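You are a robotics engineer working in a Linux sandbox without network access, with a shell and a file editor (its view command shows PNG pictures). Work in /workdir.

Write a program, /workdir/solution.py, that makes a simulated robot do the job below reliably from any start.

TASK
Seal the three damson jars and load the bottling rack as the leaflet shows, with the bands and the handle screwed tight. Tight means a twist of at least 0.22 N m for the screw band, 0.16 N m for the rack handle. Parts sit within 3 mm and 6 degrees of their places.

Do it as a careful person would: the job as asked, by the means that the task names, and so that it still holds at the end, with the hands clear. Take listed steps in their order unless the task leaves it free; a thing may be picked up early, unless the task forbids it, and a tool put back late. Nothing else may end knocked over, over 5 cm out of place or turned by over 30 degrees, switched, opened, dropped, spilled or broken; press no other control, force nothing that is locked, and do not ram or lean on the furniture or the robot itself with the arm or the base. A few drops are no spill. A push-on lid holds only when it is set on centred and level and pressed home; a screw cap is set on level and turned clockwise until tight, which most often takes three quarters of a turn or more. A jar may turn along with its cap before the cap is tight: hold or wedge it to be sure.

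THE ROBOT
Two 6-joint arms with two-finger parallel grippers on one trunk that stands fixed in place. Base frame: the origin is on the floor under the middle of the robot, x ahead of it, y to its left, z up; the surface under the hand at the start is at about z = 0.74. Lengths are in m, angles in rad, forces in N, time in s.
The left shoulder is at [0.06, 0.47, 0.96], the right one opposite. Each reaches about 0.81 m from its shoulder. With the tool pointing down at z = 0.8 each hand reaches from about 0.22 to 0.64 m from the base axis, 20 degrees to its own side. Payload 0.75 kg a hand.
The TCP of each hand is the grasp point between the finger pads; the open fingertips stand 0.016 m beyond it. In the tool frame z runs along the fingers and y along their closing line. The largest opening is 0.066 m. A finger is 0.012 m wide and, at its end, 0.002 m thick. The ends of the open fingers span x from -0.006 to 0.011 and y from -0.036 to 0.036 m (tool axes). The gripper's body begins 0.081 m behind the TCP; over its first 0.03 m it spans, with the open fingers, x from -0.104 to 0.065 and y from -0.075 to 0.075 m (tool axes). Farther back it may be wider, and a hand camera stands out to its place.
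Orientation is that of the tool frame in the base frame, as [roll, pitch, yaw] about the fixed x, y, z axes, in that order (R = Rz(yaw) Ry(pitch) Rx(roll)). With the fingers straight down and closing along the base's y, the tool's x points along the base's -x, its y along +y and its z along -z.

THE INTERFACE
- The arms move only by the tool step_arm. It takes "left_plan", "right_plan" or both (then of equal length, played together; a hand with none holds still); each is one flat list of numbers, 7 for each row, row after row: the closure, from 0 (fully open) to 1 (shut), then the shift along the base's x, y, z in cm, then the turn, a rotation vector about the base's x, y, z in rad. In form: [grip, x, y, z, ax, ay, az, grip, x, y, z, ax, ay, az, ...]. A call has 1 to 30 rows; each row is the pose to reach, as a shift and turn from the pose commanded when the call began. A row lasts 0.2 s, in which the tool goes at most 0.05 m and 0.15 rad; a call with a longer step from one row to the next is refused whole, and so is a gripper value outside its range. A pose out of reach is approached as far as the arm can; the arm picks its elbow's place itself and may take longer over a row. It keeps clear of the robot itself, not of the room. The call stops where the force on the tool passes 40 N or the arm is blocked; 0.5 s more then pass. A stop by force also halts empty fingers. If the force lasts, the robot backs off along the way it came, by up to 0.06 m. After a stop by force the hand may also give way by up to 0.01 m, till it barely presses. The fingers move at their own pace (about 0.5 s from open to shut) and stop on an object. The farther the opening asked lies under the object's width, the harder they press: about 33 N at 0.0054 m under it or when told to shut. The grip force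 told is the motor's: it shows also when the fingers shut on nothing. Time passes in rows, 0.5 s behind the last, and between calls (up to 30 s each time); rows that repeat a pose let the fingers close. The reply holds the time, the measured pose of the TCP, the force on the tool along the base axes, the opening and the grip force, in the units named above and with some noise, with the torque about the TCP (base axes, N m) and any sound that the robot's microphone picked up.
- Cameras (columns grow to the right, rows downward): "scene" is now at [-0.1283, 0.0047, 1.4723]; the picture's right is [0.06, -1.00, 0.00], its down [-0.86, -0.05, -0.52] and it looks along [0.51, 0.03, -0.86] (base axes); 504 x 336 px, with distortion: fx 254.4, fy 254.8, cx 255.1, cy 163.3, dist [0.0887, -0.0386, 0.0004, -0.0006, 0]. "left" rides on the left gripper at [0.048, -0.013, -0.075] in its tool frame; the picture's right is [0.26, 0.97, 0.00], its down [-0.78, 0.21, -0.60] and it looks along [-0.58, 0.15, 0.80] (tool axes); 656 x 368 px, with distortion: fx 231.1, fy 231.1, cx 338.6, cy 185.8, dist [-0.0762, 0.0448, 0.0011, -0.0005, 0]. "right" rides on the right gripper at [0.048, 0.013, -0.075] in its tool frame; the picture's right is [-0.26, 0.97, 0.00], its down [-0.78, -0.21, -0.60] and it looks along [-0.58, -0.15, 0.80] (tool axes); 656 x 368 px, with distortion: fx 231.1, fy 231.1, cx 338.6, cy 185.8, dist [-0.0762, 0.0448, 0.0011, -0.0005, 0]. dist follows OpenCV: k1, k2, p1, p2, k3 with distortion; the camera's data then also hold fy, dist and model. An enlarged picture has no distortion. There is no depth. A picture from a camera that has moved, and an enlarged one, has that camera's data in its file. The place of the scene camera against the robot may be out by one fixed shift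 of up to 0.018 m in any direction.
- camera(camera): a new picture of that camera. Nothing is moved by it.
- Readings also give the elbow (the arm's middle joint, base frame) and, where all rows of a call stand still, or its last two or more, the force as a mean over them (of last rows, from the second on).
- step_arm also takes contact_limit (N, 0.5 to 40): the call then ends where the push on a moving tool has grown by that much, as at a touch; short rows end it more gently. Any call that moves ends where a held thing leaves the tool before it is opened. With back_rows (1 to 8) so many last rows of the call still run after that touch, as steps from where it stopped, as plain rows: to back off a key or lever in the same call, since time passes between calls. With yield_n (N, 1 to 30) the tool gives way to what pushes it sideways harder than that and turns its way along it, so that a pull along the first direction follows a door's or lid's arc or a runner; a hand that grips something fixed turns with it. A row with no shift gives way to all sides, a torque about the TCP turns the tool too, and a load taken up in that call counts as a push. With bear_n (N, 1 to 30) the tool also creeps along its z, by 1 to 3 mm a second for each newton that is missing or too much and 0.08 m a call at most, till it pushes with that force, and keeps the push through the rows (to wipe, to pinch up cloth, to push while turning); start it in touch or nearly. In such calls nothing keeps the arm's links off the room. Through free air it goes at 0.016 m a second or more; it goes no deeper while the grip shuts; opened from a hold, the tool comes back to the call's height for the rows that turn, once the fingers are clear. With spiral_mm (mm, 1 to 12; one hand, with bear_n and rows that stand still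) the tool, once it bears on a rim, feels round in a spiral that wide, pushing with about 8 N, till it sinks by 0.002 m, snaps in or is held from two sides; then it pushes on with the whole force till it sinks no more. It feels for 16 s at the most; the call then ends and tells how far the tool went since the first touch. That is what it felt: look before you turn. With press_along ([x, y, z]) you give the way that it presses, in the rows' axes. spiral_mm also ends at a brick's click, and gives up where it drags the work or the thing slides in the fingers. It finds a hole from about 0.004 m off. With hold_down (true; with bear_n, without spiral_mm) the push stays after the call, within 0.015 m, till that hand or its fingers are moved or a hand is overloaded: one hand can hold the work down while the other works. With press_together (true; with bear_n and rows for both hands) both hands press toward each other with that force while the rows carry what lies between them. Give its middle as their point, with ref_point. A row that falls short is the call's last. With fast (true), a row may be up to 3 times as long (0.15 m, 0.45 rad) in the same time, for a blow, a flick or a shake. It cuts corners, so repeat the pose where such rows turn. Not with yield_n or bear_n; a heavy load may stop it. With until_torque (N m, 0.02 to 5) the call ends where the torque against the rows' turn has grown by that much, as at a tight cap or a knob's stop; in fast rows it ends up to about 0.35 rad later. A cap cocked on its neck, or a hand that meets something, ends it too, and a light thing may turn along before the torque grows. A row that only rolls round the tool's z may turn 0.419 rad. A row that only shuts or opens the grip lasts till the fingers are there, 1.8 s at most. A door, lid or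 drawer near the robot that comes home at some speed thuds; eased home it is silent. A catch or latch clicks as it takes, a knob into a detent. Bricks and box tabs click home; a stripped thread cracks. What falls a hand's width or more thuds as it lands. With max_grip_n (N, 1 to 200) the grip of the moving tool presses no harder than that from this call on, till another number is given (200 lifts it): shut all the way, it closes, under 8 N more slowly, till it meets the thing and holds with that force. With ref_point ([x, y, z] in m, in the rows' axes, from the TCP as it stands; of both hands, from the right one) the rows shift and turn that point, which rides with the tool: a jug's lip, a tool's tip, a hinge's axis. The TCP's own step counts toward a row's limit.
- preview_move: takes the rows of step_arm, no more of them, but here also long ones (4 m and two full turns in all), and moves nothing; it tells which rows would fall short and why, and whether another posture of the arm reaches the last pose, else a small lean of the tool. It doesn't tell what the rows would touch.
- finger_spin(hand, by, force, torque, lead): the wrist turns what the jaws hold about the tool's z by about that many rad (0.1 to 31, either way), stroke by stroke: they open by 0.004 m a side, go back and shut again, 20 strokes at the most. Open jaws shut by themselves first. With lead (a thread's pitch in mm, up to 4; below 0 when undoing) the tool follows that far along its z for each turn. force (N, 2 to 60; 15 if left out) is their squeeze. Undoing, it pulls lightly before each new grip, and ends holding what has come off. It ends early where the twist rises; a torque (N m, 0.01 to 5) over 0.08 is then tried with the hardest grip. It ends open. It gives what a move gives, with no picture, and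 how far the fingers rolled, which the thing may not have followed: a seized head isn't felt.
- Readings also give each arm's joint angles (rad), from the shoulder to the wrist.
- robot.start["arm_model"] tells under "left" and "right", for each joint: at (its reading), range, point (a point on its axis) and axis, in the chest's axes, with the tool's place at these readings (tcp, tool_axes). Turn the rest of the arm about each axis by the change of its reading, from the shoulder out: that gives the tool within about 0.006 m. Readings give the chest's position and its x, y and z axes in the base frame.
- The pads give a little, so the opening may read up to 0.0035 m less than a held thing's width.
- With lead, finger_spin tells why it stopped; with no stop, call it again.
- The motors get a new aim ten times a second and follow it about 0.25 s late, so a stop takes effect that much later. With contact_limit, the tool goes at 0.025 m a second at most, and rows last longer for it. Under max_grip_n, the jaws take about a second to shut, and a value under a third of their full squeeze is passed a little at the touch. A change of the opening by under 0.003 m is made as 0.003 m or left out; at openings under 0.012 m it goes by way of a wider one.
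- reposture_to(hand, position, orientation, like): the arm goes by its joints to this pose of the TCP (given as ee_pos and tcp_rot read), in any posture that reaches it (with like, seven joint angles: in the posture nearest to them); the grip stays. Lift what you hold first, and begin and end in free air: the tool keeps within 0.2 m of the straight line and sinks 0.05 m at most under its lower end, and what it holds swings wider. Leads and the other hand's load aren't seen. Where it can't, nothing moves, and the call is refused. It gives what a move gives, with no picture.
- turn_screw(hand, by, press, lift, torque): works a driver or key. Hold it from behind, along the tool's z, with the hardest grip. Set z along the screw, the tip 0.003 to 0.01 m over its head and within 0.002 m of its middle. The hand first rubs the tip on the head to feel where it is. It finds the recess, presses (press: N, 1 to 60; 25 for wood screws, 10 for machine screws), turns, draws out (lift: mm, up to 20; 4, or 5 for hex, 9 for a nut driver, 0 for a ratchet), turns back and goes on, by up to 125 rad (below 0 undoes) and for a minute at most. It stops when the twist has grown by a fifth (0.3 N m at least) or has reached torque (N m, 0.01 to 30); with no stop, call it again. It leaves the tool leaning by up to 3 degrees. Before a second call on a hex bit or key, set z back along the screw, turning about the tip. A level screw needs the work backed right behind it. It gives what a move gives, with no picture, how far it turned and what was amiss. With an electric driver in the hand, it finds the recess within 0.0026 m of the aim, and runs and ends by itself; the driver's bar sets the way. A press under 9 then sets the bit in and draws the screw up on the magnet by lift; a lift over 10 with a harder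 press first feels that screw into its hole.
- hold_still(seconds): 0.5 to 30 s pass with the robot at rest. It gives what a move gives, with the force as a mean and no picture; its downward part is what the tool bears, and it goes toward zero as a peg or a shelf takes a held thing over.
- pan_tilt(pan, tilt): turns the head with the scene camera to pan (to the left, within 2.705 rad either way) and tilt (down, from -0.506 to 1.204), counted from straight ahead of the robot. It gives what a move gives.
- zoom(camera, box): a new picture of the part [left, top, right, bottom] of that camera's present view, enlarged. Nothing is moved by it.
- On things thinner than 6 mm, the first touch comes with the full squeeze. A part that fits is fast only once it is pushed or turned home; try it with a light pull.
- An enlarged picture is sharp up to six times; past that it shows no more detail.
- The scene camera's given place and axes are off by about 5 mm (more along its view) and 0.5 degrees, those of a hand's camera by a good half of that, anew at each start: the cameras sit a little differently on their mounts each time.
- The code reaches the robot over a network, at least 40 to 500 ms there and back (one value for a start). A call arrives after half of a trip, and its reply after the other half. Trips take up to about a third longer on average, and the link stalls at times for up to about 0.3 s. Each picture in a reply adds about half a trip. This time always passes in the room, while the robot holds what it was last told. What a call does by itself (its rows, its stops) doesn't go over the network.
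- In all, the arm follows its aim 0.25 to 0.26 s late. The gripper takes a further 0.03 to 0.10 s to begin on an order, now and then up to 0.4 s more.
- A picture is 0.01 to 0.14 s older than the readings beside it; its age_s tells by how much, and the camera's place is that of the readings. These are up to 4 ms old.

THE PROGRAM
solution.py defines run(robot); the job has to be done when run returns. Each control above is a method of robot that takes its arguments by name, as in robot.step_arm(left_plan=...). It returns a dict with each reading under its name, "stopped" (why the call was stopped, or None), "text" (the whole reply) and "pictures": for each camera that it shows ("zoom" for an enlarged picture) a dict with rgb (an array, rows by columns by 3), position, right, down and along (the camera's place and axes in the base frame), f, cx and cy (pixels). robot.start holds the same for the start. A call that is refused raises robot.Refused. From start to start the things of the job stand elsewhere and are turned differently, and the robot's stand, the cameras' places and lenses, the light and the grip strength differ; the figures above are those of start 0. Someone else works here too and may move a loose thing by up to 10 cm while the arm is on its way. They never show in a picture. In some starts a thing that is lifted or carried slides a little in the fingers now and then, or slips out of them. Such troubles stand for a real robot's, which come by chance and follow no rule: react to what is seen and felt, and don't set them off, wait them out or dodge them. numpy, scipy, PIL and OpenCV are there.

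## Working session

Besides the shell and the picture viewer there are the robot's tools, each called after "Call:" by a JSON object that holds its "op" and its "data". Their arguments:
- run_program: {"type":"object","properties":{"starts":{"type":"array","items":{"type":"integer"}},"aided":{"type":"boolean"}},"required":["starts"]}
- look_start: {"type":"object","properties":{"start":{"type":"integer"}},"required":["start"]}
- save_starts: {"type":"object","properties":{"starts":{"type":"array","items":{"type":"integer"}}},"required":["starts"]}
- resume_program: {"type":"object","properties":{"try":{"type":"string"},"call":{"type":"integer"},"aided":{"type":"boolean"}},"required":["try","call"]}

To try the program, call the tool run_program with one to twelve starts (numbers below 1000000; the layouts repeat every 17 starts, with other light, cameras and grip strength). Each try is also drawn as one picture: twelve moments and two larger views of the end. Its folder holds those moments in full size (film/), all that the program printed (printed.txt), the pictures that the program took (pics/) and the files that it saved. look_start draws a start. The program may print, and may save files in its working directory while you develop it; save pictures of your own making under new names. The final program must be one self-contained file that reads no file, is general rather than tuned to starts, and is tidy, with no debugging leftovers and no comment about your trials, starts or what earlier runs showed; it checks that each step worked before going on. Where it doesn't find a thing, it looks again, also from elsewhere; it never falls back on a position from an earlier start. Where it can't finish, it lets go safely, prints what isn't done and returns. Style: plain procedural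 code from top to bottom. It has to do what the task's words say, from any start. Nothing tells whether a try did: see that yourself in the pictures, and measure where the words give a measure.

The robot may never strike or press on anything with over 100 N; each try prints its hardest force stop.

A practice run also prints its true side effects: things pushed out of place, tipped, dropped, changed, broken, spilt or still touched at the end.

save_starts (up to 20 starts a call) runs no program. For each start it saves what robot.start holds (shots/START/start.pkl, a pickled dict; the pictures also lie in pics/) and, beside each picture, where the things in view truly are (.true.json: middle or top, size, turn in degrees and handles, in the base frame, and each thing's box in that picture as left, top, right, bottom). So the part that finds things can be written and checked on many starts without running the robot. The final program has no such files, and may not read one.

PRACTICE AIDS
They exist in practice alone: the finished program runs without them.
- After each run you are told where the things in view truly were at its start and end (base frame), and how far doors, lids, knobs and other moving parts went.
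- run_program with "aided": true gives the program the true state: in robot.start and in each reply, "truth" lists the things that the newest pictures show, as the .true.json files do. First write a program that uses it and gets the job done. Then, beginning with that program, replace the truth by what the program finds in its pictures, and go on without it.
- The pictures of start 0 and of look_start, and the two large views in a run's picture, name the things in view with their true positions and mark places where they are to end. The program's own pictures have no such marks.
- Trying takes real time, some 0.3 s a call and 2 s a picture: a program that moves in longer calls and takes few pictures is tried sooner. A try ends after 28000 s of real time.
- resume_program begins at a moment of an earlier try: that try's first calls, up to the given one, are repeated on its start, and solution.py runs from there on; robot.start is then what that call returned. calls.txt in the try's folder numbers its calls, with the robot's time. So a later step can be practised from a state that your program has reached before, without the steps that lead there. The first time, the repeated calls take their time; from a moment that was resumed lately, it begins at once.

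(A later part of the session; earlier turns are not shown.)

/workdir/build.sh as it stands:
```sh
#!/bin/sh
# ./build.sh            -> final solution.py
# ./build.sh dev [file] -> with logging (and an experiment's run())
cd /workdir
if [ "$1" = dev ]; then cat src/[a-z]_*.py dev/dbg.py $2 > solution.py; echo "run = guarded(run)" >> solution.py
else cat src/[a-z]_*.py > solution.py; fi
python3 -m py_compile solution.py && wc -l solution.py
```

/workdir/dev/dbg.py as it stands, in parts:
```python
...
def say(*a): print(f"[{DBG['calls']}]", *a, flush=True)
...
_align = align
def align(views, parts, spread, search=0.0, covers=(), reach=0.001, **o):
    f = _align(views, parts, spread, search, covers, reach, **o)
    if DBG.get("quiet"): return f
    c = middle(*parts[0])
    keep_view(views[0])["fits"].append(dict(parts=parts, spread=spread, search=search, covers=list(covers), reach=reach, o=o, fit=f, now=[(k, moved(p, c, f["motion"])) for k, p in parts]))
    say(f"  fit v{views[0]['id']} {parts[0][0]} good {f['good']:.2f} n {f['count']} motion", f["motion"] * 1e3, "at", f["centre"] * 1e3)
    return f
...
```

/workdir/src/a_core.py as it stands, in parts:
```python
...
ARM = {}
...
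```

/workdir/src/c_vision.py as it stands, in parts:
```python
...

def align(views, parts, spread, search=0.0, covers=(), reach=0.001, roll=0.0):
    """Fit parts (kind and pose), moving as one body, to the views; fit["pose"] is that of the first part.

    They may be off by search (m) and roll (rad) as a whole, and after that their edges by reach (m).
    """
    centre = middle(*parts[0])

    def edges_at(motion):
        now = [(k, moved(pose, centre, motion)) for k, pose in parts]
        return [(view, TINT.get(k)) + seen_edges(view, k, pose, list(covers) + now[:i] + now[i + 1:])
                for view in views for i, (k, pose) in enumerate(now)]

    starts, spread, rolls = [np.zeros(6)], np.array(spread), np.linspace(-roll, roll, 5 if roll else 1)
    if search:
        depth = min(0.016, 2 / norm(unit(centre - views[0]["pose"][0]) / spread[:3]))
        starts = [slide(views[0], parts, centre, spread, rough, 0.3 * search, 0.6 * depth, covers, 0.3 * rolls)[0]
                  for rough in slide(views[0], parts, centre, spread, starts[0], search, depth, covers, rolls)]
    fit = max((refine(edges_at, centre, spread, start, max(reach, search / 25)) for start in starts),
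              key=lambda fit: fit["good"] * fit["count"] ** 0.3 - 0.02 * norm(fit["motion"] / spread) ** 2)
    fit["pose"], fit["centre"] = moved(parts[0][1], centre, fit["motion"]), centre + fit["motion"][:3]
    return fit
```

```bash
cd /workdir && cat src/d_motion.py src/e_space.py
```

```text
# ---------------------------------------------------------------- moving the arms

WORLD = {"parts": [], "boxes": []}
# The joints are springs with friction: N m per rad, and the sag and half dead band in rad (per m of gravity lever).
STIFFNESS = np.array([43.0, 265.0, 227.0, 10.6, 37.1, 10.4])
SAG = np.array([0.0, 0.076, 0.04, 0.45, 0.45, 0.0])
DEAD_BAND = np.array([0.002, 0.008, 0.0085, 0.003, 0.0045, 0.003])
BAND_PER_LEVER = np.array([0.0, 0.04, 0.0, 0.0, 0.0, 0.0])
JOINT_SCATTER = np.array([0.0013, 0.0018, 0.0027, 0.0025, 0.0025, 0.0022])
NO_PUSH = np.zeros(6)


def read_pose(reply, hand):
    return np.array(reply[hand + "_ee_pos"]), Rotation.from_euler("xyz", reply[hand + "_tcp_rot"]).as_matrix()


def take_readings(reply):
    for hand, arm in ARM.items():
        if hand + "_ee_pos" in reply:
            rough, q = np.delete(reply[hand + "_joint angles"], 2), inverse(hand, read_pose(reply, hand))
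            arm["q"] = q if q is not None and np.abs(q - rough).max() < 0.01 else rough
            arm["width"] = reply[hand + "_gripper_width"]


def order(name, **arguments):
    reply = getattr(WORLD["robot"], name)(**arguments)
    take_readings(reply)
    return reply


def jacobian(hand, q, point=(0.0, 0.0, 0.0)):
    """How a point of the tool shifts, and the tool turns, with each joint."""
    p, R, axes, points = chain(hand, q)
    return np.vstack([np.cross(axes, p + R @ point - points).T, axes.T])


def aim_for(hand, q, way, push=NO_PUSH):
    """The command that leaves the readings at q, each joint coming its way (1, -1, 0), while the tool exerts push."""
    arm, lever = ARM[hand], gravity_levers(q)
    load = jacobian(hand, q).T @ (push + np.r_[0, 0, arm["weight"], 0, 0, 0]) / STIFFNESS
    return q + load - SAG * lever - arm["sag"] + way * (DEAD_BAND + BAND_PER_LEVER * np.abs(lever) + arm["band"])


def send(hand, aims, **options):
    """Command joint angles one after the other, a row each; steps too long for a row are divided."""
    arm, poses, last = ARM[hand], [], ARM[hand]["aim"]
    for aim in aims:
        a, b = forward(hand, last), forward(hand, aim)
        n = int(max(norm(b[0] - a[0]) / 0.042, norm(turn_of(b[1] @ a[1].T)) / 0.135)) + 1
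        poses += [last + (aim - last) * (i + 1) / n for i in range(n)]
        last = aim
    while poses:
        start, plan = forward(hand, arm["aim"]), []
        for aim in poses[:30]:
            p, R = forward(hand, aim)
            plan += [arm["closure"], *(100 * (p - start[0])), *turn_of(R @ start[1].T)]
        reply = order("step_arm", **{hand + "_plan": [float(x) for x in plan]}, **options)
        arm["aim"], poses = poses[:30][-1], poses[30:]
        trouble = reply["stopped"] or any("out of reach" in key for key in reply)
        if trouble:
            arm["aim"], arm["lost"] = aim_for(hand, arm["q"], 0), True
            raise RuntimeError(f"the {hand} arm was stopped: {reply['stopped'] or 'out of reach'}")
    return reply


def recover_command(hand):
    """After a stop the arm's command is not known; give it an absolute one where it stands."""
    arm = ARM[hand]
    aim = aim_for(hand, np.clip(arm["q"], JOINT_MIN, JOINT_MAX), 0)
    p, R = forward(hand, aim)
    order("reposture_to", hand=hand, position=p.tolist(), orientation=Rotation.from_matrix(R).as_euler("xyz").tolist(),
          like=np.insert(aim, 2, 0.0).tolist())
    arm["aim"], arm["lost"] = aim, False


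def drive(hand, path, push=NO_PUSH, free=True, **options):
    """Lead the readings through the joint angles of path. In free air, the miss teaches the arm's sag and friction."""
    arm = ARM[hand]
    at, way, run, aims = arm["q"].copy(), np.zeros(6), np.zeros(6), []
    for q in path:
        step = np.where(np.abs(q - at) > 0.0005, q - at, 0)
        run = np.where(step * run < 0, 0, run) + step
        way = np.sign(run)
        if not aims:
            aims.append(aim_for(hand, at, 0.8 * way, push))
        at = at + step
        aims.append(aim_for(hand, at, way, push))
    reply = send(hand, aims + [aims[-1], aim_for(hand, at, 0, push)], **options)
    if free:
        miss = np.clip(arm["q"] - at, -0.01, 0.01) * (np.abs(run) > 0.004)
        arm["sag"] = np.clip(arm["sag"] + 0.2 * miss, -0.015, 0.015)
        arm["band"] = np.clip(arm["band"] - 0.1 * way * miss, -0.5 * DEAD_BAND, DEAD_BAND)
    return reply


def reachable(hand, pose):
    q = joints_for(hand, pose)
    if q is None:
        raise RuntimeError(f"the {hand} arm cannot reach there")
    return q


def between(a, b, share):
    """The pose this share of the way from a to b."""
    return a[0] + share * (b[0] - a[0]), turn(share * turn_of(b[1] @ a[1].T)) @ a[1]


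def line_to(hand, pose, step):
    """Joint angles along the straight way from the fingers' present pose."""
    start = tool_pose(hand)
    n = int(max(norm(pose[0] - start[0]) / step, norm(turn_of(pose[1] @ start[1].T)) / 0.1)) + 1
    path = [joints_for(hand, between(start, pose, (i + 1) / n)) for i in range(n - 1)]
    return [q for q in path if q is not None] + [reachable(hand, pose)]


def glide(hand, pose, step=0.012, **options):
    return drive(hand, line_to(hand, pose, step), **options)


def settle(hand, pose, point, slack, tries=6):
    """Bring a point of the tool to within slack (m along x, y, z, and rad) of its place in pose.

    Every joint that moves adds its own scatter, so each try moves only those that are worth it.
    """
    goal, scale = pose[0] + pose[1] @ point, 1 / np.r_[slack, slack[3], slack[3]]
    for attempt in range(tries + 1):
        q, now = ARM[hand]["q"], tool_pose(hand)
        miss = scale * np.r_[goal - now[0] - now[1] @ point, turn_of(pose[1] @ now[1].T)]
        if norm(miss) < 1 + 0.1 * attempt or attempt == tries:
            return norm(miss)
        J, choices = scale[:, None] * jacobian(hand, q, point), []
        for pick in range(1, 64):
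            used = np.array([pick >> j & 1 for j in range(6)], bool)
            step = np.zeros(6)
            step[used] = np.linalg.solve(J[:, used].T @ J[:, used] + 400 * np.eye(used.sum()), J[:, used].T @ miss)
            choices.append((norm(miss - J @ step) ** 2 + norm(J[:, used] * JOINT_SCATTER[used]) ** 2, step))
        drive(hand, [q + min(choices, key=lambda choice: choice[0])[1]])


def set_jaws(hand, width, force=200):
    """Open the jaws to a width, or with width 0 shut them with no more than this force; gives the opening."""
    ARM[hand]["closure"] = float(np.clip(1 - width / MAX_OPENING, 0, 1))
    send(hand, [ARM[hand]["aim"]] * (2 if width else 5), max_grip_n=force)
    return ARM[hand]["width"]


def start_arms(robot):
    WORLD["robot"] = robot
    for hand in SIDE:
        lens = read_view(robot.start["pictures"][hand])
        mount = compose(invert(read_pose(robot.start, hand)), lens["pose"])
        ARM[hand] = {"lens": lens, "mount": mount, "fingers": invert(mount), "errors": np.zeros(24), "closure": 0.0,
                     "sag": np.zeros(6), "band": np.zeros(6), "weight": 0.0, "lost": True, "held": None}
    take_readings(robot.start)
    for hand in SIDE:
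        recover_command(hand)


# ---------------------------------------------------------------- free space

PAD = 0.0023  # the middle of the fingertips lies this far along the tool's x
TIP = 0.016
DECK = (np.array([-0.1, 0.0, 0.7]), EYE), np.array([0.272, 0.8, 0.135])
PARK = np.array([0.0, -0.28, 1.85, 0.0, 1.57, 0.0])


def finger_section(back, width, side):
    """The corners of a finger's cross-section this far (mm) behind its tip, in the tool's frame."""
    return [(x / 1e3, side * (width / 2 + y / 1e3), TIP - back / 1e3)
            for x in (-2.6 - 0.385 * back, 7.1 + 0.25 * back) for y in (0.1 * back, min(1.7 + 0.5 * back, 27))]


def hand_spheres(width):
    """Spheres (x, y, z, radius in the tool's frame) that cover the gripper, its camera and the wrist."""
    spheres = []
    for side in (-1, 1):
        for back in (0, 4, 9, 15, 22, 30, 39, 49, 60, 72):
            a, b, c, d = np.array(finger_section(back, width, side))
            spheres += [(*p, 0.0) for p in (a, b, c, d, (a + c) / 2, (b + d) / 2)]
    body = [(0, y, -85, 23) for y in (-56, -28, 0, 28, 56)] + [(52, y, -82, 17) for y in (-14, 14)]
    body += [(30, 0, -95, 22), (-50, 0, -110, 29), (-80, 0, -112, 31)] + [(0, 0, z, 38) for z in (-120, -160, -200)]
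    return np.vstack([spheres, np.array(body) / 1e3])


def part_spheres(kind):
    """Points over a part's outside, as spheres of no size in its own frame."""
    rims = [r * heading(a) + z * UP for _, _, _, r, z0, z1, _ in SHAPE[kind]
            for z in np.linspace(z0, z1, int((z1 - z0) / 0.015) + 2)
            for a in np.linspace(0, 2 * np.pi, 12 if r > 0.01 else 4, endpoint=False)]
    return np.column_stack([rims, np.zeros(len(rims))])


def carried(pose, spheres):
    return np.column_stack([pose[0] + spheres[:, :3] @ pose[1].T, spheres[:, 3]])


def gap_to_part(spheres, kind, pose):
    """The least distance from the spheres to a part; below zero they are in it."""
    P = (spheres[:, :3] - pose[0]) @ pose[1]
    x, y, r_in, r_out, z0, z1 = np.array([t[:6] for t in SHAPE[kind]]).T[:, :, None]
    r = np.hypot(P[:, 0] - x, P[:, 1] - y)
    dr, dz = np.maximum(r - r_out, np.where(r_in > 0.01, r_in - r, -1)), np.maximum(z0 - P[:, 2], P[:, 2] - z1)
    outside = np.hypot(np.maximum(dr, 0), np.maximum(dz, 0))
    return float((outside + np.minimum(np.maximum(dr, dz), 0) - spheres[:, 3]).min())


def gap_to_box(spheres, pose, half):
    d = np.abs((spheres[:, :3] - pose[0]) @ pose[1]) - half
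    return float((np.linalg.norm(np.maximum(d, 0), axis=1) + np.minimum(d.max(1), 0) - spheres[:, 3]).min())


def gap(spheres, skip=(), enough=0.03):
    """The least distance, up to enough, from the spheres to the things on the table and the room around it."""
    low, high = spheres[:, :3].min(0) - 0.04 - enough, spheres[:, :3].max(0) + 0.04 + enough
    gaps = [enough] + [gap_to_box(spheres, pose, half) for pose, half in [DECK] + WORLD["boxes"]]
    for part in WORLD["parts"]:
        p = part["pose"][0]
        if not part.get("hand") and not any(part is other for other in skip):
            if (p > low - SIZE[part["kind"]]).all() and (p < high + SIZE[part["kind"]]).all():
                gaps.append(gap_to_part(spheres, part["kind"], part["pose"]))
    return min(gaps)


def headroom(spheres):
    return float((spheres[:, 2] - spheres[:, 3]).min()) - TABLE


def arm_spheres(hand, q, tool_spheres):
    """Spheres over the forearm and all that the tool carries, at readings q."""
    elbow, wrist = chain(hand, q)[3][2:4]
    forearm = [(*(elbow + share * (wrist - elbow)), 0.04) for share in (0.0, 0.25, 0.5, 0.75)]
    return np.vstack([carried(tool_pose(hand, q), tool_spheres), forearm])


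def tool_spheres(hand):
    """The gripper as it is, with the part it holds."""
    spheres, part = hand_spheres(ARM[hand]["width"]), ARM[hand]["held"]
    return spheres if part is None else np.vstack([spheres, carried(part["grip"], part_spheres(part["kind"]))])


def raised(hand, q, height):
    """Joint angles that lift the tool straight up, or where that is out of reach, by the shoulder."""
    pose = tool_pose(hand, q)
    higher = joints_for(hand, shifted(pose, height * UP))
    if higher is not None and np.abs(higher - q).max() < 0.8:
        return higher
    return q - np.array([0, height / max(0.25, norm((pose[0] - SHOULDER[hand])[:2])), 0, 0, 0, 0])


def joint_path(hand, stations):
    """Steps of a row's length from one set of joint angles to the next; a jar is kept upright on the way."""
    path, part = [], ARM[hand]["held"]
    for a, b in zip(stations, stations[1:]):
        n = int(max(norm(forward(hand, b)[0] - forward(hand, a)[0]) / 0.03, np.abs(b - a).max() / 0.12)) + 1
        for i in range(n):
            q = a + (b - a) * (i + 1) / n
            if part is not None and part["kind"] == "jar" and i < n - 1:
                p, R = tool_pose(hand, q)
                level = joints_for(hand, (p, swing(R @ part["grip"][1][:, 2], UP) @ R))
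                q = level if level is not None and np.abs(level - q).max() < 0.5 else q
            path.append(q)
    return path


def travel(hand, goal):
    """Take the arm to joint angles goal, over whatever stands in the way."""
    if ARM[hand]["lost"]:
        recover_command(hand)
    start, spheres, best = ARM[hand]["q"], tool_spheres(hand), (-np.inf, None)

    def room(q):
        around = arm_spheres(hand, q, spheres)
        return min(gap(around), headroom(around))

    ends = [(tool_pose(hand, q)[0], min(room(q), 0.02) - 0.002) for q in (start, goal)]
    heights = [tool_pose(hand, q)[0][2] - TABLE for q in (start, goal)]
    for level in (0.0, 0.07, 0.11, 0.15, 0.19, 0.23, 0.28, 0.33):
        over = [raised(hand, q, level - z) if level > z else q for q, z in zip((start, goal), heights)]
        path = joint_path(hand, [start] + [q for q in over if q is not start and q is not goal] + [goal]
                          if level else [start, goal])
        spare = min(room(q) - min([0.02] + [need + 0.3 * norm((tool_pose(hand, q)[0] - p)[:2]) for p, need in ends])
                    for q in path)
        if spare > best[0]:
            best = spare, path
        if spare >= 0:
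            break
    if best[0] < -0.012:
        raise RuntimeError(f"no free way for the {hand} arm")
    drive(hand, best[1])


def park(hand):
    if np.abs(ARM[hand]["q"] - PARK).max() > 0.1:
        travel(hand, PARK)
```

```bash
cd /workdir && cat src/f_look.py src/g_plan.py src/h_hands.py
```

```text
# ---------------------------------------------------------------- looking with the hands' cameras

SIGHT = unit([-0.25, 0.0, 0.97])  # a line of sight, in the tool's axes, that passes well clear of the fingers


def hand_view(hand, points=None):
    """A picture from a hand's camera, enlarged to the points if any, with the camera's true pose and the fingers masked."""
    arm = ARM[hand]
    if points is None:
        view = read_view(order("camera", camera=hand)["pictures"][hand])
    else:
        box = zoom_box(dict(arm["lens"], pose=camera_pose(hand, arm["q"])), points)
        view = read_view(order("zoom", camera=hand, box=box)["pictures"]["zoom"])
    q = inverse(hand, compose(view["pose"], invert(arm["mount"])))
    arm["q"] = view["q"] = q if q is not None and np.abs(q - arm["q"]).max() < 0.05 else arm["q"]
    view["pose"], view["tool"] = camera_pose(hand, view["q"]), tool_pose(hand, view["q"])
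    mask_fingers(view, arm["width"])
    return view


def zoom_box(lens, points):
    """The part of a camera's picture, of the same proportions, that holds the points."""
    whole = np.array(lens["rgb"].shape[1::-1], float)
    pixels = np.clip(project(lens, points), 0, whole)
    half = whole / 2 * np.clip((np.ptp(pixels, axis=0) / whole).max(), 0.2, 1)
    centre = np.clip((pixels.min(0) + pixels.max(0)) / 2, half, whole - half)
    return np.r_[centre - half, centre + half].round().tolist()


def surroundings(kind, pose, margin):
    """Points around a part, a margin away from it."""
    points = carried(pose, part_spheres(kind))[:, :3]
    return np.vstack([points + margin * d for d in np.vstack([EYE, -EYE])])


def mask_fingers(view, width):
    mask = np.zeros(view["mask"].shape, np.uint8)
    p, R = view["tool"]
    for side in (-1, 1):
        for near, far in ((0, 15), (15, 30), (30, 44), (44, 52), (52, 64), (64, 75)):
            corners = np.array(finger_section(near, width, side) + finger_section(far, width, side))
            corners[:, 0] *= np.where(corners[:, 2] < -0.03, 1.15, 1)
            pixels = np.clip(project(view, p + corners @ R.T), -4000, 4000).astype(np.int32)
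            cv2.fillConvexPoly(mask, cv2.convexHull(pixels), 1)
    rim = int(0.006 * view["fx"]) + 2
    view["mask"] = cv2.dilate(mask, np.ones((2 * rim + 1, 2 * rim + 1), np.uint8)) > 0


def finger_edges(width):
    """Points on the fingers' outlines near their tips, with tangents and outward directions, in the tool's frame."""
    rows = []
    for s in (-1, 1):
        front, back = np.array([0.0071, s * width / 2, TIP]), np.array([-0.0026, s * width / 2, TIP])
        for start, along, outward, n in ((front, back - front, (0, -s, 1), 8),
                                         (front + [0, s * 0.0017, 0], (0.0042, s * 0.0079, -0.0196), (1, s, 1), 12),
                                         (back, (-0.0101, s * 0.0028, -0.0264), (-1, -s, 0), 12)):
            rows += [np.r_[start + np.array(along) * (i + 1) / (n + 1), unit(along), unit(outward)] for i in range(n)]
    return np.split(np.array(rows), 3, axis=1)


def calibrate_fingers(hand, views):
    """Find where the open fingers lie from the camera, which sits a little off its given place."""
    arm, centre = ARM[hand], TIP * UP
    P, tangent, outward = finger_edges(arm["width"])
    views = [dict(view, pose=arm["mount"], mask=np.zeros_like(view["mask"])) for view in views]

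    def edges_at(motion):
        p, R = moved((np.zeros(3), EYE), centre, motion)
        return [(view, -np.ones(3) / 3, p + P @ R.T) + image_edges(view, p + P @ R.T, tangent @ R.T, outward @ R.T)
                for view in views]

    fit = refine(edges_at, centre, [0.004] * 3 + [0.004] * 3, np.zeros(6), 0.006)
    if fit["good"] < 0.5:
        raise RuntimeError(f"the {hand} fingers are not seen")
    arm["fingers"] = compose(invert(arm["mount"]), moved((np.zeros(3), EYE), centre, fit["motion"]))


def viewpoints(hand, target, distance, height, tries=200):
    """Joint angles from which a hand's camera sees the target at this distance, the gripper staying this high."""
    random, found, spheres = np.random.default_rng(0), [], tool_spheres(hand)
    outward = np.arctan2(*(target - SHOULDER[hand])[1::-1])
    for veer, lean, spin in random.uniform([-0.7, -0.5, -1.6], [0.7, 0.8, 1.6], (tries, 3)):
        R = rz(outward + veer) @ ry(-lean) @ rz(spin) @ DOWN
        q = joints_for(hand, (target - R @ (distance * SIGHT + ARM[hand]["mount"][0]), R), 0.06)
        if q is not None:
            around = arm_spheres(hand, q, spheres)
            if headroom(around) > height and gap(around) > 0.025:
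                found.append(q)
    return found


def rack_sighting(hand, view, search):
    """The rack's pose in the camera's frame, with the weights (a 6 by 6 root of information) of its errors; or None."""
    fit = align([view], [("rack", WORLD["rack"]["pose"])], [0.03] * 3 + [0.08] * 3, search, reach=0.003,
                roll=0.1 if search > 0.02 else 0.0)
    if fit["good"] < 0.4 or fit["count"] < 80:
        return None
    axes = np.kron(np.eye(2), view["pose"][1])
    scatter = np.linalg.inv(axes.T @ fit["info"] @ axes + np.eye(6)) + np.diag([0.0003 ** 2] * 3 + [0.002 ** 2] * 3)
    return hand, view["q"], compose(invert(view["pose"]), fit["pose"]), np.linalg.cholesky(np.linalg.inv(scatter)).T


def solve_errors(sightings):
    """The arms' errors and the rack's place that explain all sightings best."""
    p, R = WORLD["rack"]["pose"]

    def unpack(x):
        errors = {hand: x[3 + 24 * i:27 + 24 * i] * ERROR_SPREAD for i, hand in enumerate(SIDE)}
        return errors, (p + [0.03 * x[0], 0.03 * x[1], 0], rz(0.2 * x[2]) @ R)

    def misses(x):
        (errors, rack), out = unpack(x), [x]
        for hand, q, seen, weights in sightings:
            expected = compose(invert(camera_pose(hand, q, errors[hand])), rack)
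            out.append(weights @ np.r_[middle("rack", expected) - middle("rack", seen),
                                       cv2.Rodrigues(expected[1] @ seen[1].T)[0].ravel()])
        return np.concatenate(out)

    start = np.concatenate([np.zeros(3)] + [ARM[hand]["errors"] / ERROR_SPREAD for hand in SIDE])
    best = least_squares(misses, start, max_nfev=4)
    best = least_squares(misses, best.x, loss="soft_l1", f_scale=2.0, max_nfev=6)
    errors, WORLD["rack"]["pose"] = unpack(best.x)
    for hand in SIDE:
        ARM[hand]["errors"] = errors[hand]
    return np.abs(best.fun[51:]).reshape(-1, 6).mean(1)


def calibrate_arm(hand, sightings):
    """Look at the rack from postures far apart and learn where the arm's camera and fingers truly are."""
    target, views, visited = middle("rack", WORLD["rack"]["pose"]), [], []
    choices = viewpoints(hand, target, 0.29, 0.14) + viewpoints(hand, target, 0.23, 0.125)
    for _ in range(min(12, len(choices))):
        seen = sum(sighting[0] == hand for sighting in sightings)
        if seen == 7:
            break
        if seen:
            q = max(choices, key=lambda q: min(norm((q - other) * [3, 2, 2, 1, 1.5, 0.6]) for other in visited))
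        else:
            q = sorted(choices, key=lambda q: abs(q[3]) + abs(q[5]) - q[4])[len(visited)]
        visited.append(q)
        travel(hand, q)
        view = hand_view(hand)
        views.append(view)
        if len(views) <= 3:
            calibrate_fingers(hand, views)
            view["tool"] = tool_pose(hand, view["q"])
            mask_fingers(view, ARM[hand]["width"])
        sighting = rack_sighting(hand, view, 0.05 if seen < 3 else 0.02)
        if sighting:
            sightings.append(sighting)
            solve_errors(sightings)
    if sum(sighting[0] == hand for sighting in sightings) < 4:
        raise RuntimeError(f"the {hand} camera does not find the rack")
    park(hand)


# ---------------------------------------------------------------- choosing grips

UPRIGHT_LEANS = (0, 12, -12, 24, -24, 35, -35, 45, -45, 55)
LYING_LEANS = (0, 15, 30, 45, 55, 65, 78, 90, 105, 120)
# Where a part is held across its axis: height on it (mm), diameter there (mm), how far behind the fingertips (mm),
# squeeze (N), and the angles (degrees) between the tool and the part's axis.
HOLDS = {
    "jar": [(79, 53, 7, 200, UPRIGHT_LEANS)],
    "ring": [(1.2, 52, 3.5, 3, UPRIGHT_LEANS)],
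    "lid": [(5.5, 52, 4, 15, UPRIGHT_LEANS)],
    "band": [(15, 60, 8, 200, UPRIGHT_LEANS)],
    "handle": [(117, 34, 7, 200, LYING_LEANS + tuple(-a for a in LYING_LEANS[1:]))],
    "thermometer": [(91.5, 42, 7, 20, LYING_LEANS + tuple(-a for a in LYING_LEANS[1:])),
                    (66, 5, 5, 200, (110, 120, 130, 140, -110, -120, -130, -140))],
}


def grips(kind):
    """The ways to hold a part; "pose" is the part's pose in the tool's frame."""
    found = []
    for height, diameter, back, squeeze, leans in HOLDS[kind]:
        for lean in np.radians(leans):
            R, rise = (ry(-lean) @ DOWN).T, 4.9 * abs(np.sin(lean)) - back * (1 - np.cos(lean))
            level = (height + (rise if kind == "lid" else 0)) / 1e3
            pad = np.array([PAD - 0.07e-3 * back, 0, TIP - back / 1e3])
            found.append({"pose": (pad - level * R[:, 2], R), "pad": pad, "lean": lean, "diameter": diameter / 1e3,
                          "opening": min(MAX_OPENING, diameter / 1e3 + 0.016), "squeeze": squeeze})
    return found


def way_out(tool):
    """The direction in which open fingers come and go."""
    return unit(UP - tool[1][:, 2])


def posture_cost(q):
    """Stretched, twisted and nearly singular postures are less exact."""
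    return float(np.exp(-(np.minimum(q - JOINT_MIN, JOINT_MAX - q)) / 0.12).sum() + 0.25 * q[3] ** 2 + 0.02 * q[5] ** 2)


def tool_at(pose, grip, spin):
    return compose((pose[0], pose[1] @ rz(spin)), invert(grip["pose"]))


def stance_cost(hand, tool, spheres, skip, bound=np.inf):
    """How awkward it is to have the tool there and to come and go; infinite where it cannot be done."""
    q = joints_for(hand, tool, 0.02)
    if q is None or tool[1][2, 2] > -0.4 or posture_cost(q) > bound:
        return np.inf
    around = arm_spheres(hand, q, spheres)
    solid = around[around[:, 3] > 0]
    room = min(gap(around, skip, 0.015), gap(solid, skip, 0.02) - 0.004, headroom(solid) - 0.004)
    out = joints_for(hand, shifted(tool, 0.035 * way_out(tool)), 0.02)
    if room < 0.001 or headroom(around) < -0.004 or out is None or joints_for(hand, shifted(tool, 0.02 * UP)) is None:
        return np.inf
    for share in (0.5, 1):
        room = min(room, gap(around + np.r_[0.035 * share * way_out(tool), 0], skip, 0.015))
    return posture_cost(q) + 2.5 * np.exp(-room / 0.004) + 6 * tool[1][2, 1] ** 2 if room > 0.001 else np.inf


def spins(pose):
    """Turns about a part's axis that are worth trying; the first has the jaws level."""
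    axis = pose[1][:, 2]
    if abs(axis[2]) > 0.985:
        return np.arange(24) * np.pi / 12
    level = pose[1].T @ cross(UP, axis)
    first = np.arctan2(level[1], level[0]) - np.pi / 2
    return [first + half + off for off in (0, 0.25, -0.25, 0.5, -0.5) for half in (0, np.pi)]


def best_stance(hand, pose, grip, skip):
    """The cost and tool pose of the best way to have the jaws round a part that has this pose."""
    spheres, best = hand_spheres(grip["opening"]), (np.inf, None)
    for spin in spins(pose):
        tool = tool_at(pose, grip, spin)
        cost = stance_cost(hand, tool, spheres, skip, best[0])
        if cost < best[0]:
            best = cost, tool
    return best


def stances(kind, pose, skip):
    """For each hand and grip (by its number) that can be had at this pose, the cost."""
    found = {}
    for hand in SIDE:
        if norm((pose[0] - SHOULDER[hand])[:2]) < 0.8 + HEIGHT[kind]:
            for number, grip in enumerate(grips(kind)):
                cost, tool = best_stance(hand, pose, grip, skip)
                if tool is not None:
                    found[hand, number] = cost + 1.5 * (1 + tool[1][2, 2]) + 0.15 * (grip["lean"] < 0)
    return found


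# ---------------------------------------------------------------- taking and setting down

WEIGHT = {"jar": 2.0, "handle": 0.8}
# How deep a part goes over or into its seat.
DEPTH = {"jar": 0.022, "ring": 0.008, "lid": 0.006, "band": 0.018, "handle": 0.013, "thermometer": 0.085}
LEAST_FIT = {"jar": 0.42, "ring": 0.55, "lid": 0.5, "band": 0.55, "handle": 0.45, "thermometer": 0.42, "rack": 0.4}


def covers(view, skip):
    """The parts that may hide others in this view."""
    return [(part["kind"], compose(view["tool"], part["grip"]) if part.get("hand") else part["pose"])
            for part in WORLD["parts"] if not any(part is other for other in skip)]


def refit(view, part, search, spread, roll=0.0, reach=0.001):
    """Find a part again near where it is thought to be; tells whether it is there."""
    fit = align([view], [(part["kind"], part["pose"])], spread, search, covers(view, [part]), reach, roll)
    if fit["good"] < LEAST_FIT[part["kind"]] or fit["count"] < 40:
        return False
    part["pose"] = fit["pose"]
    return True


def facing(pose, grip, tool):
    """The tool pose for this grip on a part that is turned most nearly like tool."""
    R = pose[1].T @ tool[1] @ grip["pose"][1]
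    return tool_at(pose, grip, np.arctan2(R[1, 0] - R[0, 1], R[0, 0] + R[1, 1]))


def take(hand, part, grip):
    """Look at a part from close by, grip it and lift it."""
    arm, kind = ARM[hand], part["kind"]
    tool = best_stance(hand, part["pose"], grip, [part])[1]
    park(OTHER[hand])
    set_jaws(hand, grip["opening"])
    for distance, search in ((0.06, 0.015), (0.022, 0.004)):
        q = joints_for(hand, shifted(tool, distance * way_out(tool)))
        travel(hand, reachable(hand, shifted(tool, 0.035 * way_out(tool))) if q is None else q)
        view = hand_view(hand, surroundings(kind, part["pose"], search + 0.003))
        flat = kind in ("jar", "band", "lid")
        if not refit(view, part, search, [0.01, 0.01, 0.004] + [0.01 if flat else 0.06] * 3):
            raise RuntimeError(f"the {kind} is not where it was")
        tool = facing(part["pose"], grip, tool)
    settle(hand, shifted(tool, 0.02 * way_out(tool)), grip["pad"], [0.0015, 0.0015, 0.003, 0.03], 3)
    glide(hand, shifted(tool, 0.002 * UP), 0.005)
    settle(hand, tool, grip["pad"], [0.0015, 0.0015, 0.001, 0.03], 3)
    before = tool_pose(hand)
    width = set_jaws(hand, 0, grip["squeeze"])
    say("gripped", kind, "width", width, "force", DBG["last"][hand + "_grasp_force"], "off", (before[0] - tool[0]) * 1e3, "moved", (tool_pose(hand)[0] - before[0]) * 1e3)
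    p, R = compose(invert(before), part["pose"])
    centre = p + R[:, 2] * ((grip["pad"] - p) @ R[:, 2])
    square = swing(R[:, 2], R[:, 2] * [1, 0, 1])
    part["grip"], part["hold"] = (centre * [1, 0, 1] + square @ (p - centre), square @ R), grip
    part["hand"], arm["held"], arm["weight"] = hand, part, WEIGHT.get(kind, 0.2)
    drive(hand, [raised(hand, arm["q"], height) for height in (0.003, 0.008, 0.015, 0.025, 0.04)])


def check_grip(hand, view):
    """See how the part lies in the fingers."""
    part = ARM[hand]["held"]
    part["pose"] = compose(view["tool"], part["grip"])
    if not refit(view, part, 0.004, [0.003] * 3 + [0.02 if part["kind"] == "jar" else 0.08] * 3, reach=0.002):
        raise RuntimeError(f"the {part['kind']} is not in the fingers as it was")
    part["grip"] = compose(invert(view["tool"]), part["pose"])


def let_go(hand):
    """Open the jaws and draw them away."""
    arm = ARM[hand]
    part, tool = arm["held"], tool_pose(hand)
    part["pose"] = compose(tool, part["grip"])
    part["hand"], arm["held"], arm["weight"] = None, None, 0.0
    drive(hand, [arm["q"]], free=False)
    set_jaws(hand, part["hold"]["opening"])
    glide(hand, shifted(tool, 0.035 * way_out(tool)), 0.007)


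def height_over(hand, seat):
    return compose(tool_pose(hand), ARM[hand]["held"]["grip"])[0][2] - seat[0][2]


def look_over(hand, tool, base, kind):
    """Hold the part beside and above its seat, and see both it and the base, the part that it is to sit on."""
    part = ARM[hand]["held"]
    aside = -unit(cross(tool[1][:, 1], UP)) * np.sign(cross(tool[1][:, 1], UP) @ tool[1][:, 0])
    for out, up in ((0.035, 0.03), (0.02, 0.03), (0.0, 0.03), (-0.02, 0.03), (0.0, 0.012)):
        q = joints_for(hand, shifted(tool, out * aside + (DEPTH[kind] + up) * UP))
        if q is not None and gap(arm_spheres(hand, q, tool_spheres(hand))) > 0.008:
            break
    travel(hand, q)
    held = surroundings(kind, compose(tool_pose(hand), part["grip"]), 0.006)
    view = hand_view(hand, np.vstack([held, surroundings(base["kind"], base["pose"], 0.004)]))
    check_grip(hand, view)
    if not refit(view, base, 0.004, [0.003, 0.003, 0.001, 0.004, 0.004, 0.02], reach=0.0007):
        say("base not seen")
```

```bash
cd /workdir && cat dev/dbg.py dev/t5.py dev/vis.py tmp/fits.py
```

```text
# ======== DEV ONLY ========
import pickle, time, traceback, os
np.set_printoptions(precision=1, suppress=True, linewidth=200)
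DBG = {"n": 0, "calls": 0, "log": [], "views": [], "truth": None, "t0": time.time(), "fits": 0, "last": {}}
def say(*a): print(f"[{DBG['calls']}]", *a, flush=True)
_order = order
def order(name, **k):
    r = _order(name, **k); DBG["calls"] += 1; DBG["last"] = r
    if r.get("truth") is not None: DBG["truth"] = r["truth"]
    DBG["log"].append(dict(n=DBG["calls"], name=name, args=k, r={a: b for a, b in r.items() if a not in ("pictures", "text")},
                           arm={h: {a: np.copy(ARM[h].get(a)) for a in ("q", "aim", "sag", "band")} for h in ARM}))
    if r.get("stopped"): say("STOPPED", name, r["stopped"])
    for key in r:
        if "sound" in key or "reach" in key or "heard" in key: say("REPLY", key, r[key])
    return r
def keep_view(view):
    if "id" not in view:
        view["id"] = len(DBG["views"])
        DBG["views"].append(dict({k: view[k] for k in ("pose", "fx", "fy", "cx", "cy", "dist", "q", "tool") if k in view}, call=DBG["calls"], truth=DBG["truth"], fits=[],
                                 jpg=cv2.imencode(".jpg", view["rgb"][..., ::-1], [1, 96, cv2.IMWRITE_JPEG_SAMPLING_FACTOR, 0x111111])[1], mask=np.packbits(view["mask"]), shape=view["mask"].shape))
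    return DBG["views"][view["id"]]
_hand_view = hand_view
def hand_view(hand, points=None):
    v = _hand_view(hand, points); keep_view(v).update(hand=hand, width=ARM[hand]["width"]); return v
_align = align
def align(views, parts, spread, search=0.0, covers=(), reach=0.001, **o):
    f = _align(views, parts, spread, search, covers, reach, **o)
    if DBG.get("quiet"): return f
    c = middle(*parts[0])
    keep_view(views[0])["fits"].append(dict(parts=parts, spread=spread, search=search, covers=list(covers), reach=reach, o=o, fit=f, now=[(k, moved(p, c, f["motion"])) for k, p in parts]))
    say(f"  fit v{views[0]['id']} {parts[0][0]} good {f['good']:.2f} n {f['count']} motion", f["motion"] * 1e3, "at", f["centre"] * 1e3)
    return f
_solve = solve_errors
def solve_errors(s):
    r = _solve(s)
    if len(s) % 7 == 0: say("  solve", r, WORLD["rack"]["pose"][0] * 1e3)
    return r
NAMES = {"bottling rack": "rack", "damson jar": "jar", "rubber ring": "ring", "glass lid": "lid", "screw band": "band", "rack handle": "handle", "bottling thermometer": "thermometer"}
def truth_near(kind, p):
    T = [t for t in DBG["truth"] or [] if NAMES.get(t["name"]) == kind]
    if not T: return None
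    t = min(T, key=lambda t: norm(np.array(t["centre"]) - p)); return (np.array(t["centre"]) * 1e3).round(1).tolist(), t["yaw"], t["tilt"]
def finish():
    pickle.dump(dict(log=DBG["log"], views=DBG["views"], arm={h: {k: v for k, v in a.items() if k != "lens"} for h, a in ARM.items()}, world={k: v for k, v in WORLD.items() if k != "robot"}, extra=DBG.get("extra")), open("log.pkl", "wb"))
    say("real time", round(time.time() - DBG["t0"]), "cpu", round(time.process_time()), "pictures", len(DBG["views"]))
def truth_world():
    v = order("camera", camera="scene"); WORLD["parts"] = []
    for t in v["truth"]:
        kind = NAMES.get(t["name"]); c = np.array(t["centre"]); yaw = np.radians(t["yaw"]); tilt = np.radians(t["tilt"] or 0)
        if t["name"] == "ring rest": WORLD["boxes"].append(((c, rz(yaw)), np.array([0.125, 0.03, 0.009])))
        if not kind: continue
        R = rz(yaw) @ rx(tilt); WORLD["parts"].append({"kind": kind, "pose": (c - R[:, 2] * HEIGHT[kind] / 2, R)})
        if kind == "rack": WORLD["rack"] = WORLD["parts"][-1]; WORLD["rack"]["pose"] = (np.r_[c[:2], TABLE], R)
def guarded(f):
    def run(robot):
        try: f(robot)
        except Exception: print(traceback.format_exc())
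        finish()
    return run
def near(kind):
    return min((p for p in WORLD["parts"] if p["kind"] == kind and not p.get("done")), key=lambda p: norm(p["pose"][0] - WORLD["rack"]["pose"][0]))
def peek(hand, tag, pts):
    v = hand_view(hand, pts); DBG["views"][-1]["tag"] = tag; return v
def do(kind, base, seat_of, stack):
    part = near(kind); seat = seat_of()
    A, B = stances(kind, part["pose"], [part]), stances(kind, seat, [part] + stack)
    C = sorted((A[k] + B[k], k) for k in A if k in B); hand, n = C[0][1]; grip = grips(kind)[n]
    say("PLAN", kind, hand, np.degrees(grip["lean"]).round(), round(C[0][0], 2))
    take(hand, part, grip)
    hold = dict(grip, pose=part["grip"]); tool = best_stance(hand, seat, hold, [part] + stack)[1]
    look_over(hand, tool, base, kind); say("width", ARM[hand]["width"], "grip", part["grip"][0] * 1e3, part["grip"][1][:, 2])
    seat = seat_of(); hold = dict(grip, pose=part["grip"]); tool = facing(seat, hold, tool); point = part["grip"][0]
    rim = DEPTH[kind]
    glide(hand, shifted(tool, (rim + 0.008) * UP))
    for off in [(0, 0), (0, 0), (1.5, 0), (-1.5, 0), (0, 1.5), (0, -1.5)]:
        t = shifted(tool, np.r_[off, 0] / 1e3)
        settle(hand, shifted(t, (rim + 0.003) * UP), point, [.0004, .0004, .0015, .02])
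        e = lambda: (compose(tool_pose(hand), part["grip"])[0] - seat[0]) * 1e3
        e0 = e(); glide(hand, shifted(t, (rim - 0.004) * UP), 0.002, free=False); e1 = e()
        glide(hand, shifted(t, -0.002 * UP), 0.003, free=False); e2 = e()
        drive(hand, [ARM[hand]["q"]], push=np.r_[0, 0, -6., 0, 0, 0], free=False)
        say("insert", off, e0, e1, e2, "pushed", e(), DBG["last"][hand + "_mean force"] if hand + "_mean force" in DBG["last"] else DBG["last"][hand + "_wrist_force"])
        peek(hand, "ins", surroundings("jar", base["pose"] if kind != "jar" else seat, 0.015)); say("truth", truth_near(kind, seat[0]), truth_near("jar", seat[0]))
        if e()[2] < (2 if kind != "band" else 8): break
        glide(hand, shifted(t, (rim + 0.003) * UP), 0.004)
    if kind == "band":
        for i in range(16):
            now = tool_pose(hand); c = seat[0]; R = rz(-0.35)
            tool = (c + R @ (tool[0] - c), R @ tool[1]); tool = (np.r_[tool[0][:2], now[0][2]], tool[1])
            if joints_for(hand, tool) is None: say("end of stroke"); break
            r = glide(hand, tool, push=np.r_[0, 0, -8., 0, 0, 0], free=False)
            lagz = turn_of(tool_pose(hand)[1] @ tool[1].T)
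            peek(hand, "turn", surroundings("jar", base["pose"], 0.015))
            say("turn", i, e(), "lag", lagz * 1e3, r[hand + "_wrist_torque"], r[hand + "_wrist_force"], truth_near(kind, seat[0]), truth_near("jar", seat[0]), truth_near("rack", seat[0]))
            if r[hand + "_wrist_torque"][2] > 0.45: break
    let_go(hand); part["done"] = True
    v = peek(hand, "after", surroundings(kind, seat, 0.02)); refit(v, part, 0.005, [.003] * 3 + [.05] * 3); say("after", (part["pose"][0] - seat[0]) * 1e3, part["pose"][1][:, 2], truth_near(kind, seat[0]), truth_near("jar", seat[0]))
    return part
def run(robot):
    start_arms(robot)
    for h in SIDE: park(h)
    order("pan_tilt", pan=0.08, tilt=0.9); truth_world()
    S = []; p0 = WORLD["rack"]["pose"][0].copy()
    for h in SIDE: calibrate_arm(h, S)
    rack = WORLD["rack"]; d = rack["pose"][0] - p0
    for p in WORLD["parts"]:
        if p is not rack: p["pose"] = shifted(p["pose"], d)
    (c, R), half = WORLD["boxes"][0]; WORLD["boxes"] = [((c + d, R), np.array([.125, .012, .009])), ((c + d - .004 * UP, R), np.array([.125, .03, .005]))]
    cup = min(range(3), key=lambda k: (rack["pose"][1] @ CUPS[k])[0])
    jar = do("jar", rack, lambda: (rack["pose"][0] + rack["pose"][1] @ CUPS[cup] + 0.004 * UP, EYE), [rack])
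    jar["pose"] = (np.r_[jar["pose"][0][:2], TABLE + 0.004], EYE)
    on = lambda z: lambda: (jar["pose"][0] + z * UP, EYE)
    ring = do("ring", jar, on(0.084), [jar])
    lid = do("lid", jar, on(0.0864), [jar, ring])
    do("band", jar, on(0.074), [jar, ring, lid])
import sys,pickle,glob,os
for f in sorted(glob.glob('/workdir/src/[a-y]_*.py')): exec(compile(open(f).read(),f,'exec'))
np.set_printoptions(precision=2,suppress=True,linewidth=200)
def overlay(view,parts,k=2,crop=True,covers=(),gamma=1.0,pad=25):
    im=cv2.resize(view['rgb'],None,fx=k,fy=k,interpolation=cv2.INTER_CUBIC); A=[]
    if gamma!=1: im=((im/255.)**gamma*255).astype(np.uint8)
    for i,(kind,pose) in enumerate(parts):
        P,p,n=seen_edges(view,kind,pose,covers); ok=in_view(view,p); A+=list(p[ok])
        for q,o in zip(p,ok): cv2.circle(im,(int((q[0]+.5)*k),int((q[1]+.5)*k)),1,[(0,255,255),(255,255,0),(255,0,255),(0,255,0)][i%4] if o else (90,90,255),-1)
    if crop and A:
        A=np.array(A); a=np.maximum(0,(A.min(0)-pad)*k).astype(int); b=((A.max(0)+pad)*k).astype(int); im=im[a[1]:b[1],a[0]:b[0]]
    return im
def sheet(ims,out='/workdir/tmp/a.png',cols=3,size=None,labels=None):
    if size: ims=[cv2.resize(i,None,fx=min(size[0]/i.shape[1],size[1]/i.shape[0]),fy=min(size[0]/i.shape[1],size[1]/i.shape[0]),interpolation=cv2.INTER_AREA) for i in ims]
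    w=max(i.shape[1] for i in ims);h=max(i.shape[0] for i in ims)
    W=np.zeros((h*((len(ims)+cols-1)//cols),w*cols,3),np.uint8)
    for j,im in enumerate(ims):
        W[(j//cols)*h:(j//cols)*h+im.shape[0],(j%cols)*w:(j%cols)*w+im.shape[1]]=im
        if labels: cv2.putText(W,str(labels[j]),((j%cols)*w+3,(j//cols)*h+14),0,0.5,(255,255,255),3); cv2.putText(W,str(labels[j]),((j%cols)*w+3,(j//cols)*h+14),0,0.5,(0,0,160),1)
    cv2.imwrite(out,W[...,::-1])
def loadlog(run): return pickle.load(open(f'/workdir/runs/{run}/log.pkl','rb'))
def mkview(d):
    rgb=cv2.imdecode(d['jpg'],1)[...,::-1].copy()
    v=dict(d,rgb=rgb,log=cv2.GaussianBlur(np.log(rgb.astype(np.float32)+20),(0,0),0.8),mask=np.unpackbits(d['mask'])[:d['shape'][0]*d['shape'][1]].reshape(d['shape'])>0)
    return v
def findrun(run):
    g=sorted(glob.glob(f'/workdir/runs/*{run}')); return os.path.basename(g[-1])
def crop(view,parts,covers=(),size=380,pad=20,gamma=0.8,dots=True,around=None):
    im=((view['rgb']/255.)**gamma*255); im[view['mask']]+=(0,0,25); im=np.clip(im,0,255).astype(np.uint8)
    pts=[seen_edges(view,k,pose,list(covers)+parts[:i]+parts[i+1:])[1] for i,(k,pose) in enumerate(parts)]; A=np.vstack(pts) if around is None else project(view,around); A=A[in_view(dict(view,mask=view['mask']&False),A)]
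    if not len(A): A=np.array([[0,0],im.shape[1::-1]])
    a=np.maximum(0,A.min(0)-pad).astype(int); b=np.minimum(im.shape[1::-1],A.max(0)+pad).astype(int)
    k=size/max(b-a); im=cv2.resize(im[a[1]:b[1],a[0]:b[0]],None,fx=k,fy=k,interpolation=cv2.INTER_CUBIC if k>1 else cv2.INTER_AREA)
    for i,p in enumerate(pts if dots else []):
        for u in ((p-a+.5)*k)[in_view(view,p)].astype(int): cv2.circle(im,(int(u[0]),int(u[1])),int(size>500),[(0,255,255),(255,255,0),(255,0,255)][i%3],-1)
    return im
# fits.py RUN [kinds|-] [from view] [to view] [size] : sheet of logged fits
exec(open('/workdir/dev/vis.py').read())
a=sys.argv[1:]+[None]*5; L=loadlog(findrun(a[0])); ims=[];lab=[]; size=int(a[4] or 320)
for i,d in enumerate(L['views']):
    if not int(a[2] or 0)<=i<=int(a[3] or 9999): continue
    for f in d['fits']:
        if a[1] in(None,'-') or f['parts'][0][0] in a[1].split(','):
            ims.append(crop(mkview(d),f['now'],f['covers'],size)); lab.append(f"v{i} {f['parts'][0][0]} {f['fit']['good']:.2f}")
sheet(ims[:36],cols=min(len(ims),max(1,1600//size)),labels=lab)
```

```bash
cd /workdir && python3 - <<'E'
s=open('dev/dbg.py').read()
s=s.replace("def align(views, parts, spread, search=0.0, covers=(), reach=0.001, **o):\n    f = _align(views, parts, spread, search, covers, reach, **o)","def align(views, parts, spread, search=0.0, covers=(), reach=0.001, roll=0.0):\n    o = dict(roll=roll); f = _align(views, parts, spread, search, covers, reach, roll)")
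s=s.replace("""    say(f"  fit v""","""    if parts[0][0] != "rack" or f["good"] < 0.6 or ARM["left"]["held"] or ARM["right"]["held"]: say(f"  fit v""")
open('dev/dbg.py','w').write(s)
E
./build.sh dev dev/t5.py; rm -f tmp/j3.pkl tmp/j4.pkl; df -h /workdir | tail -1
```

```text
1228 solution.py
/dev/vda        252G  1.8G   80G   3% /
```

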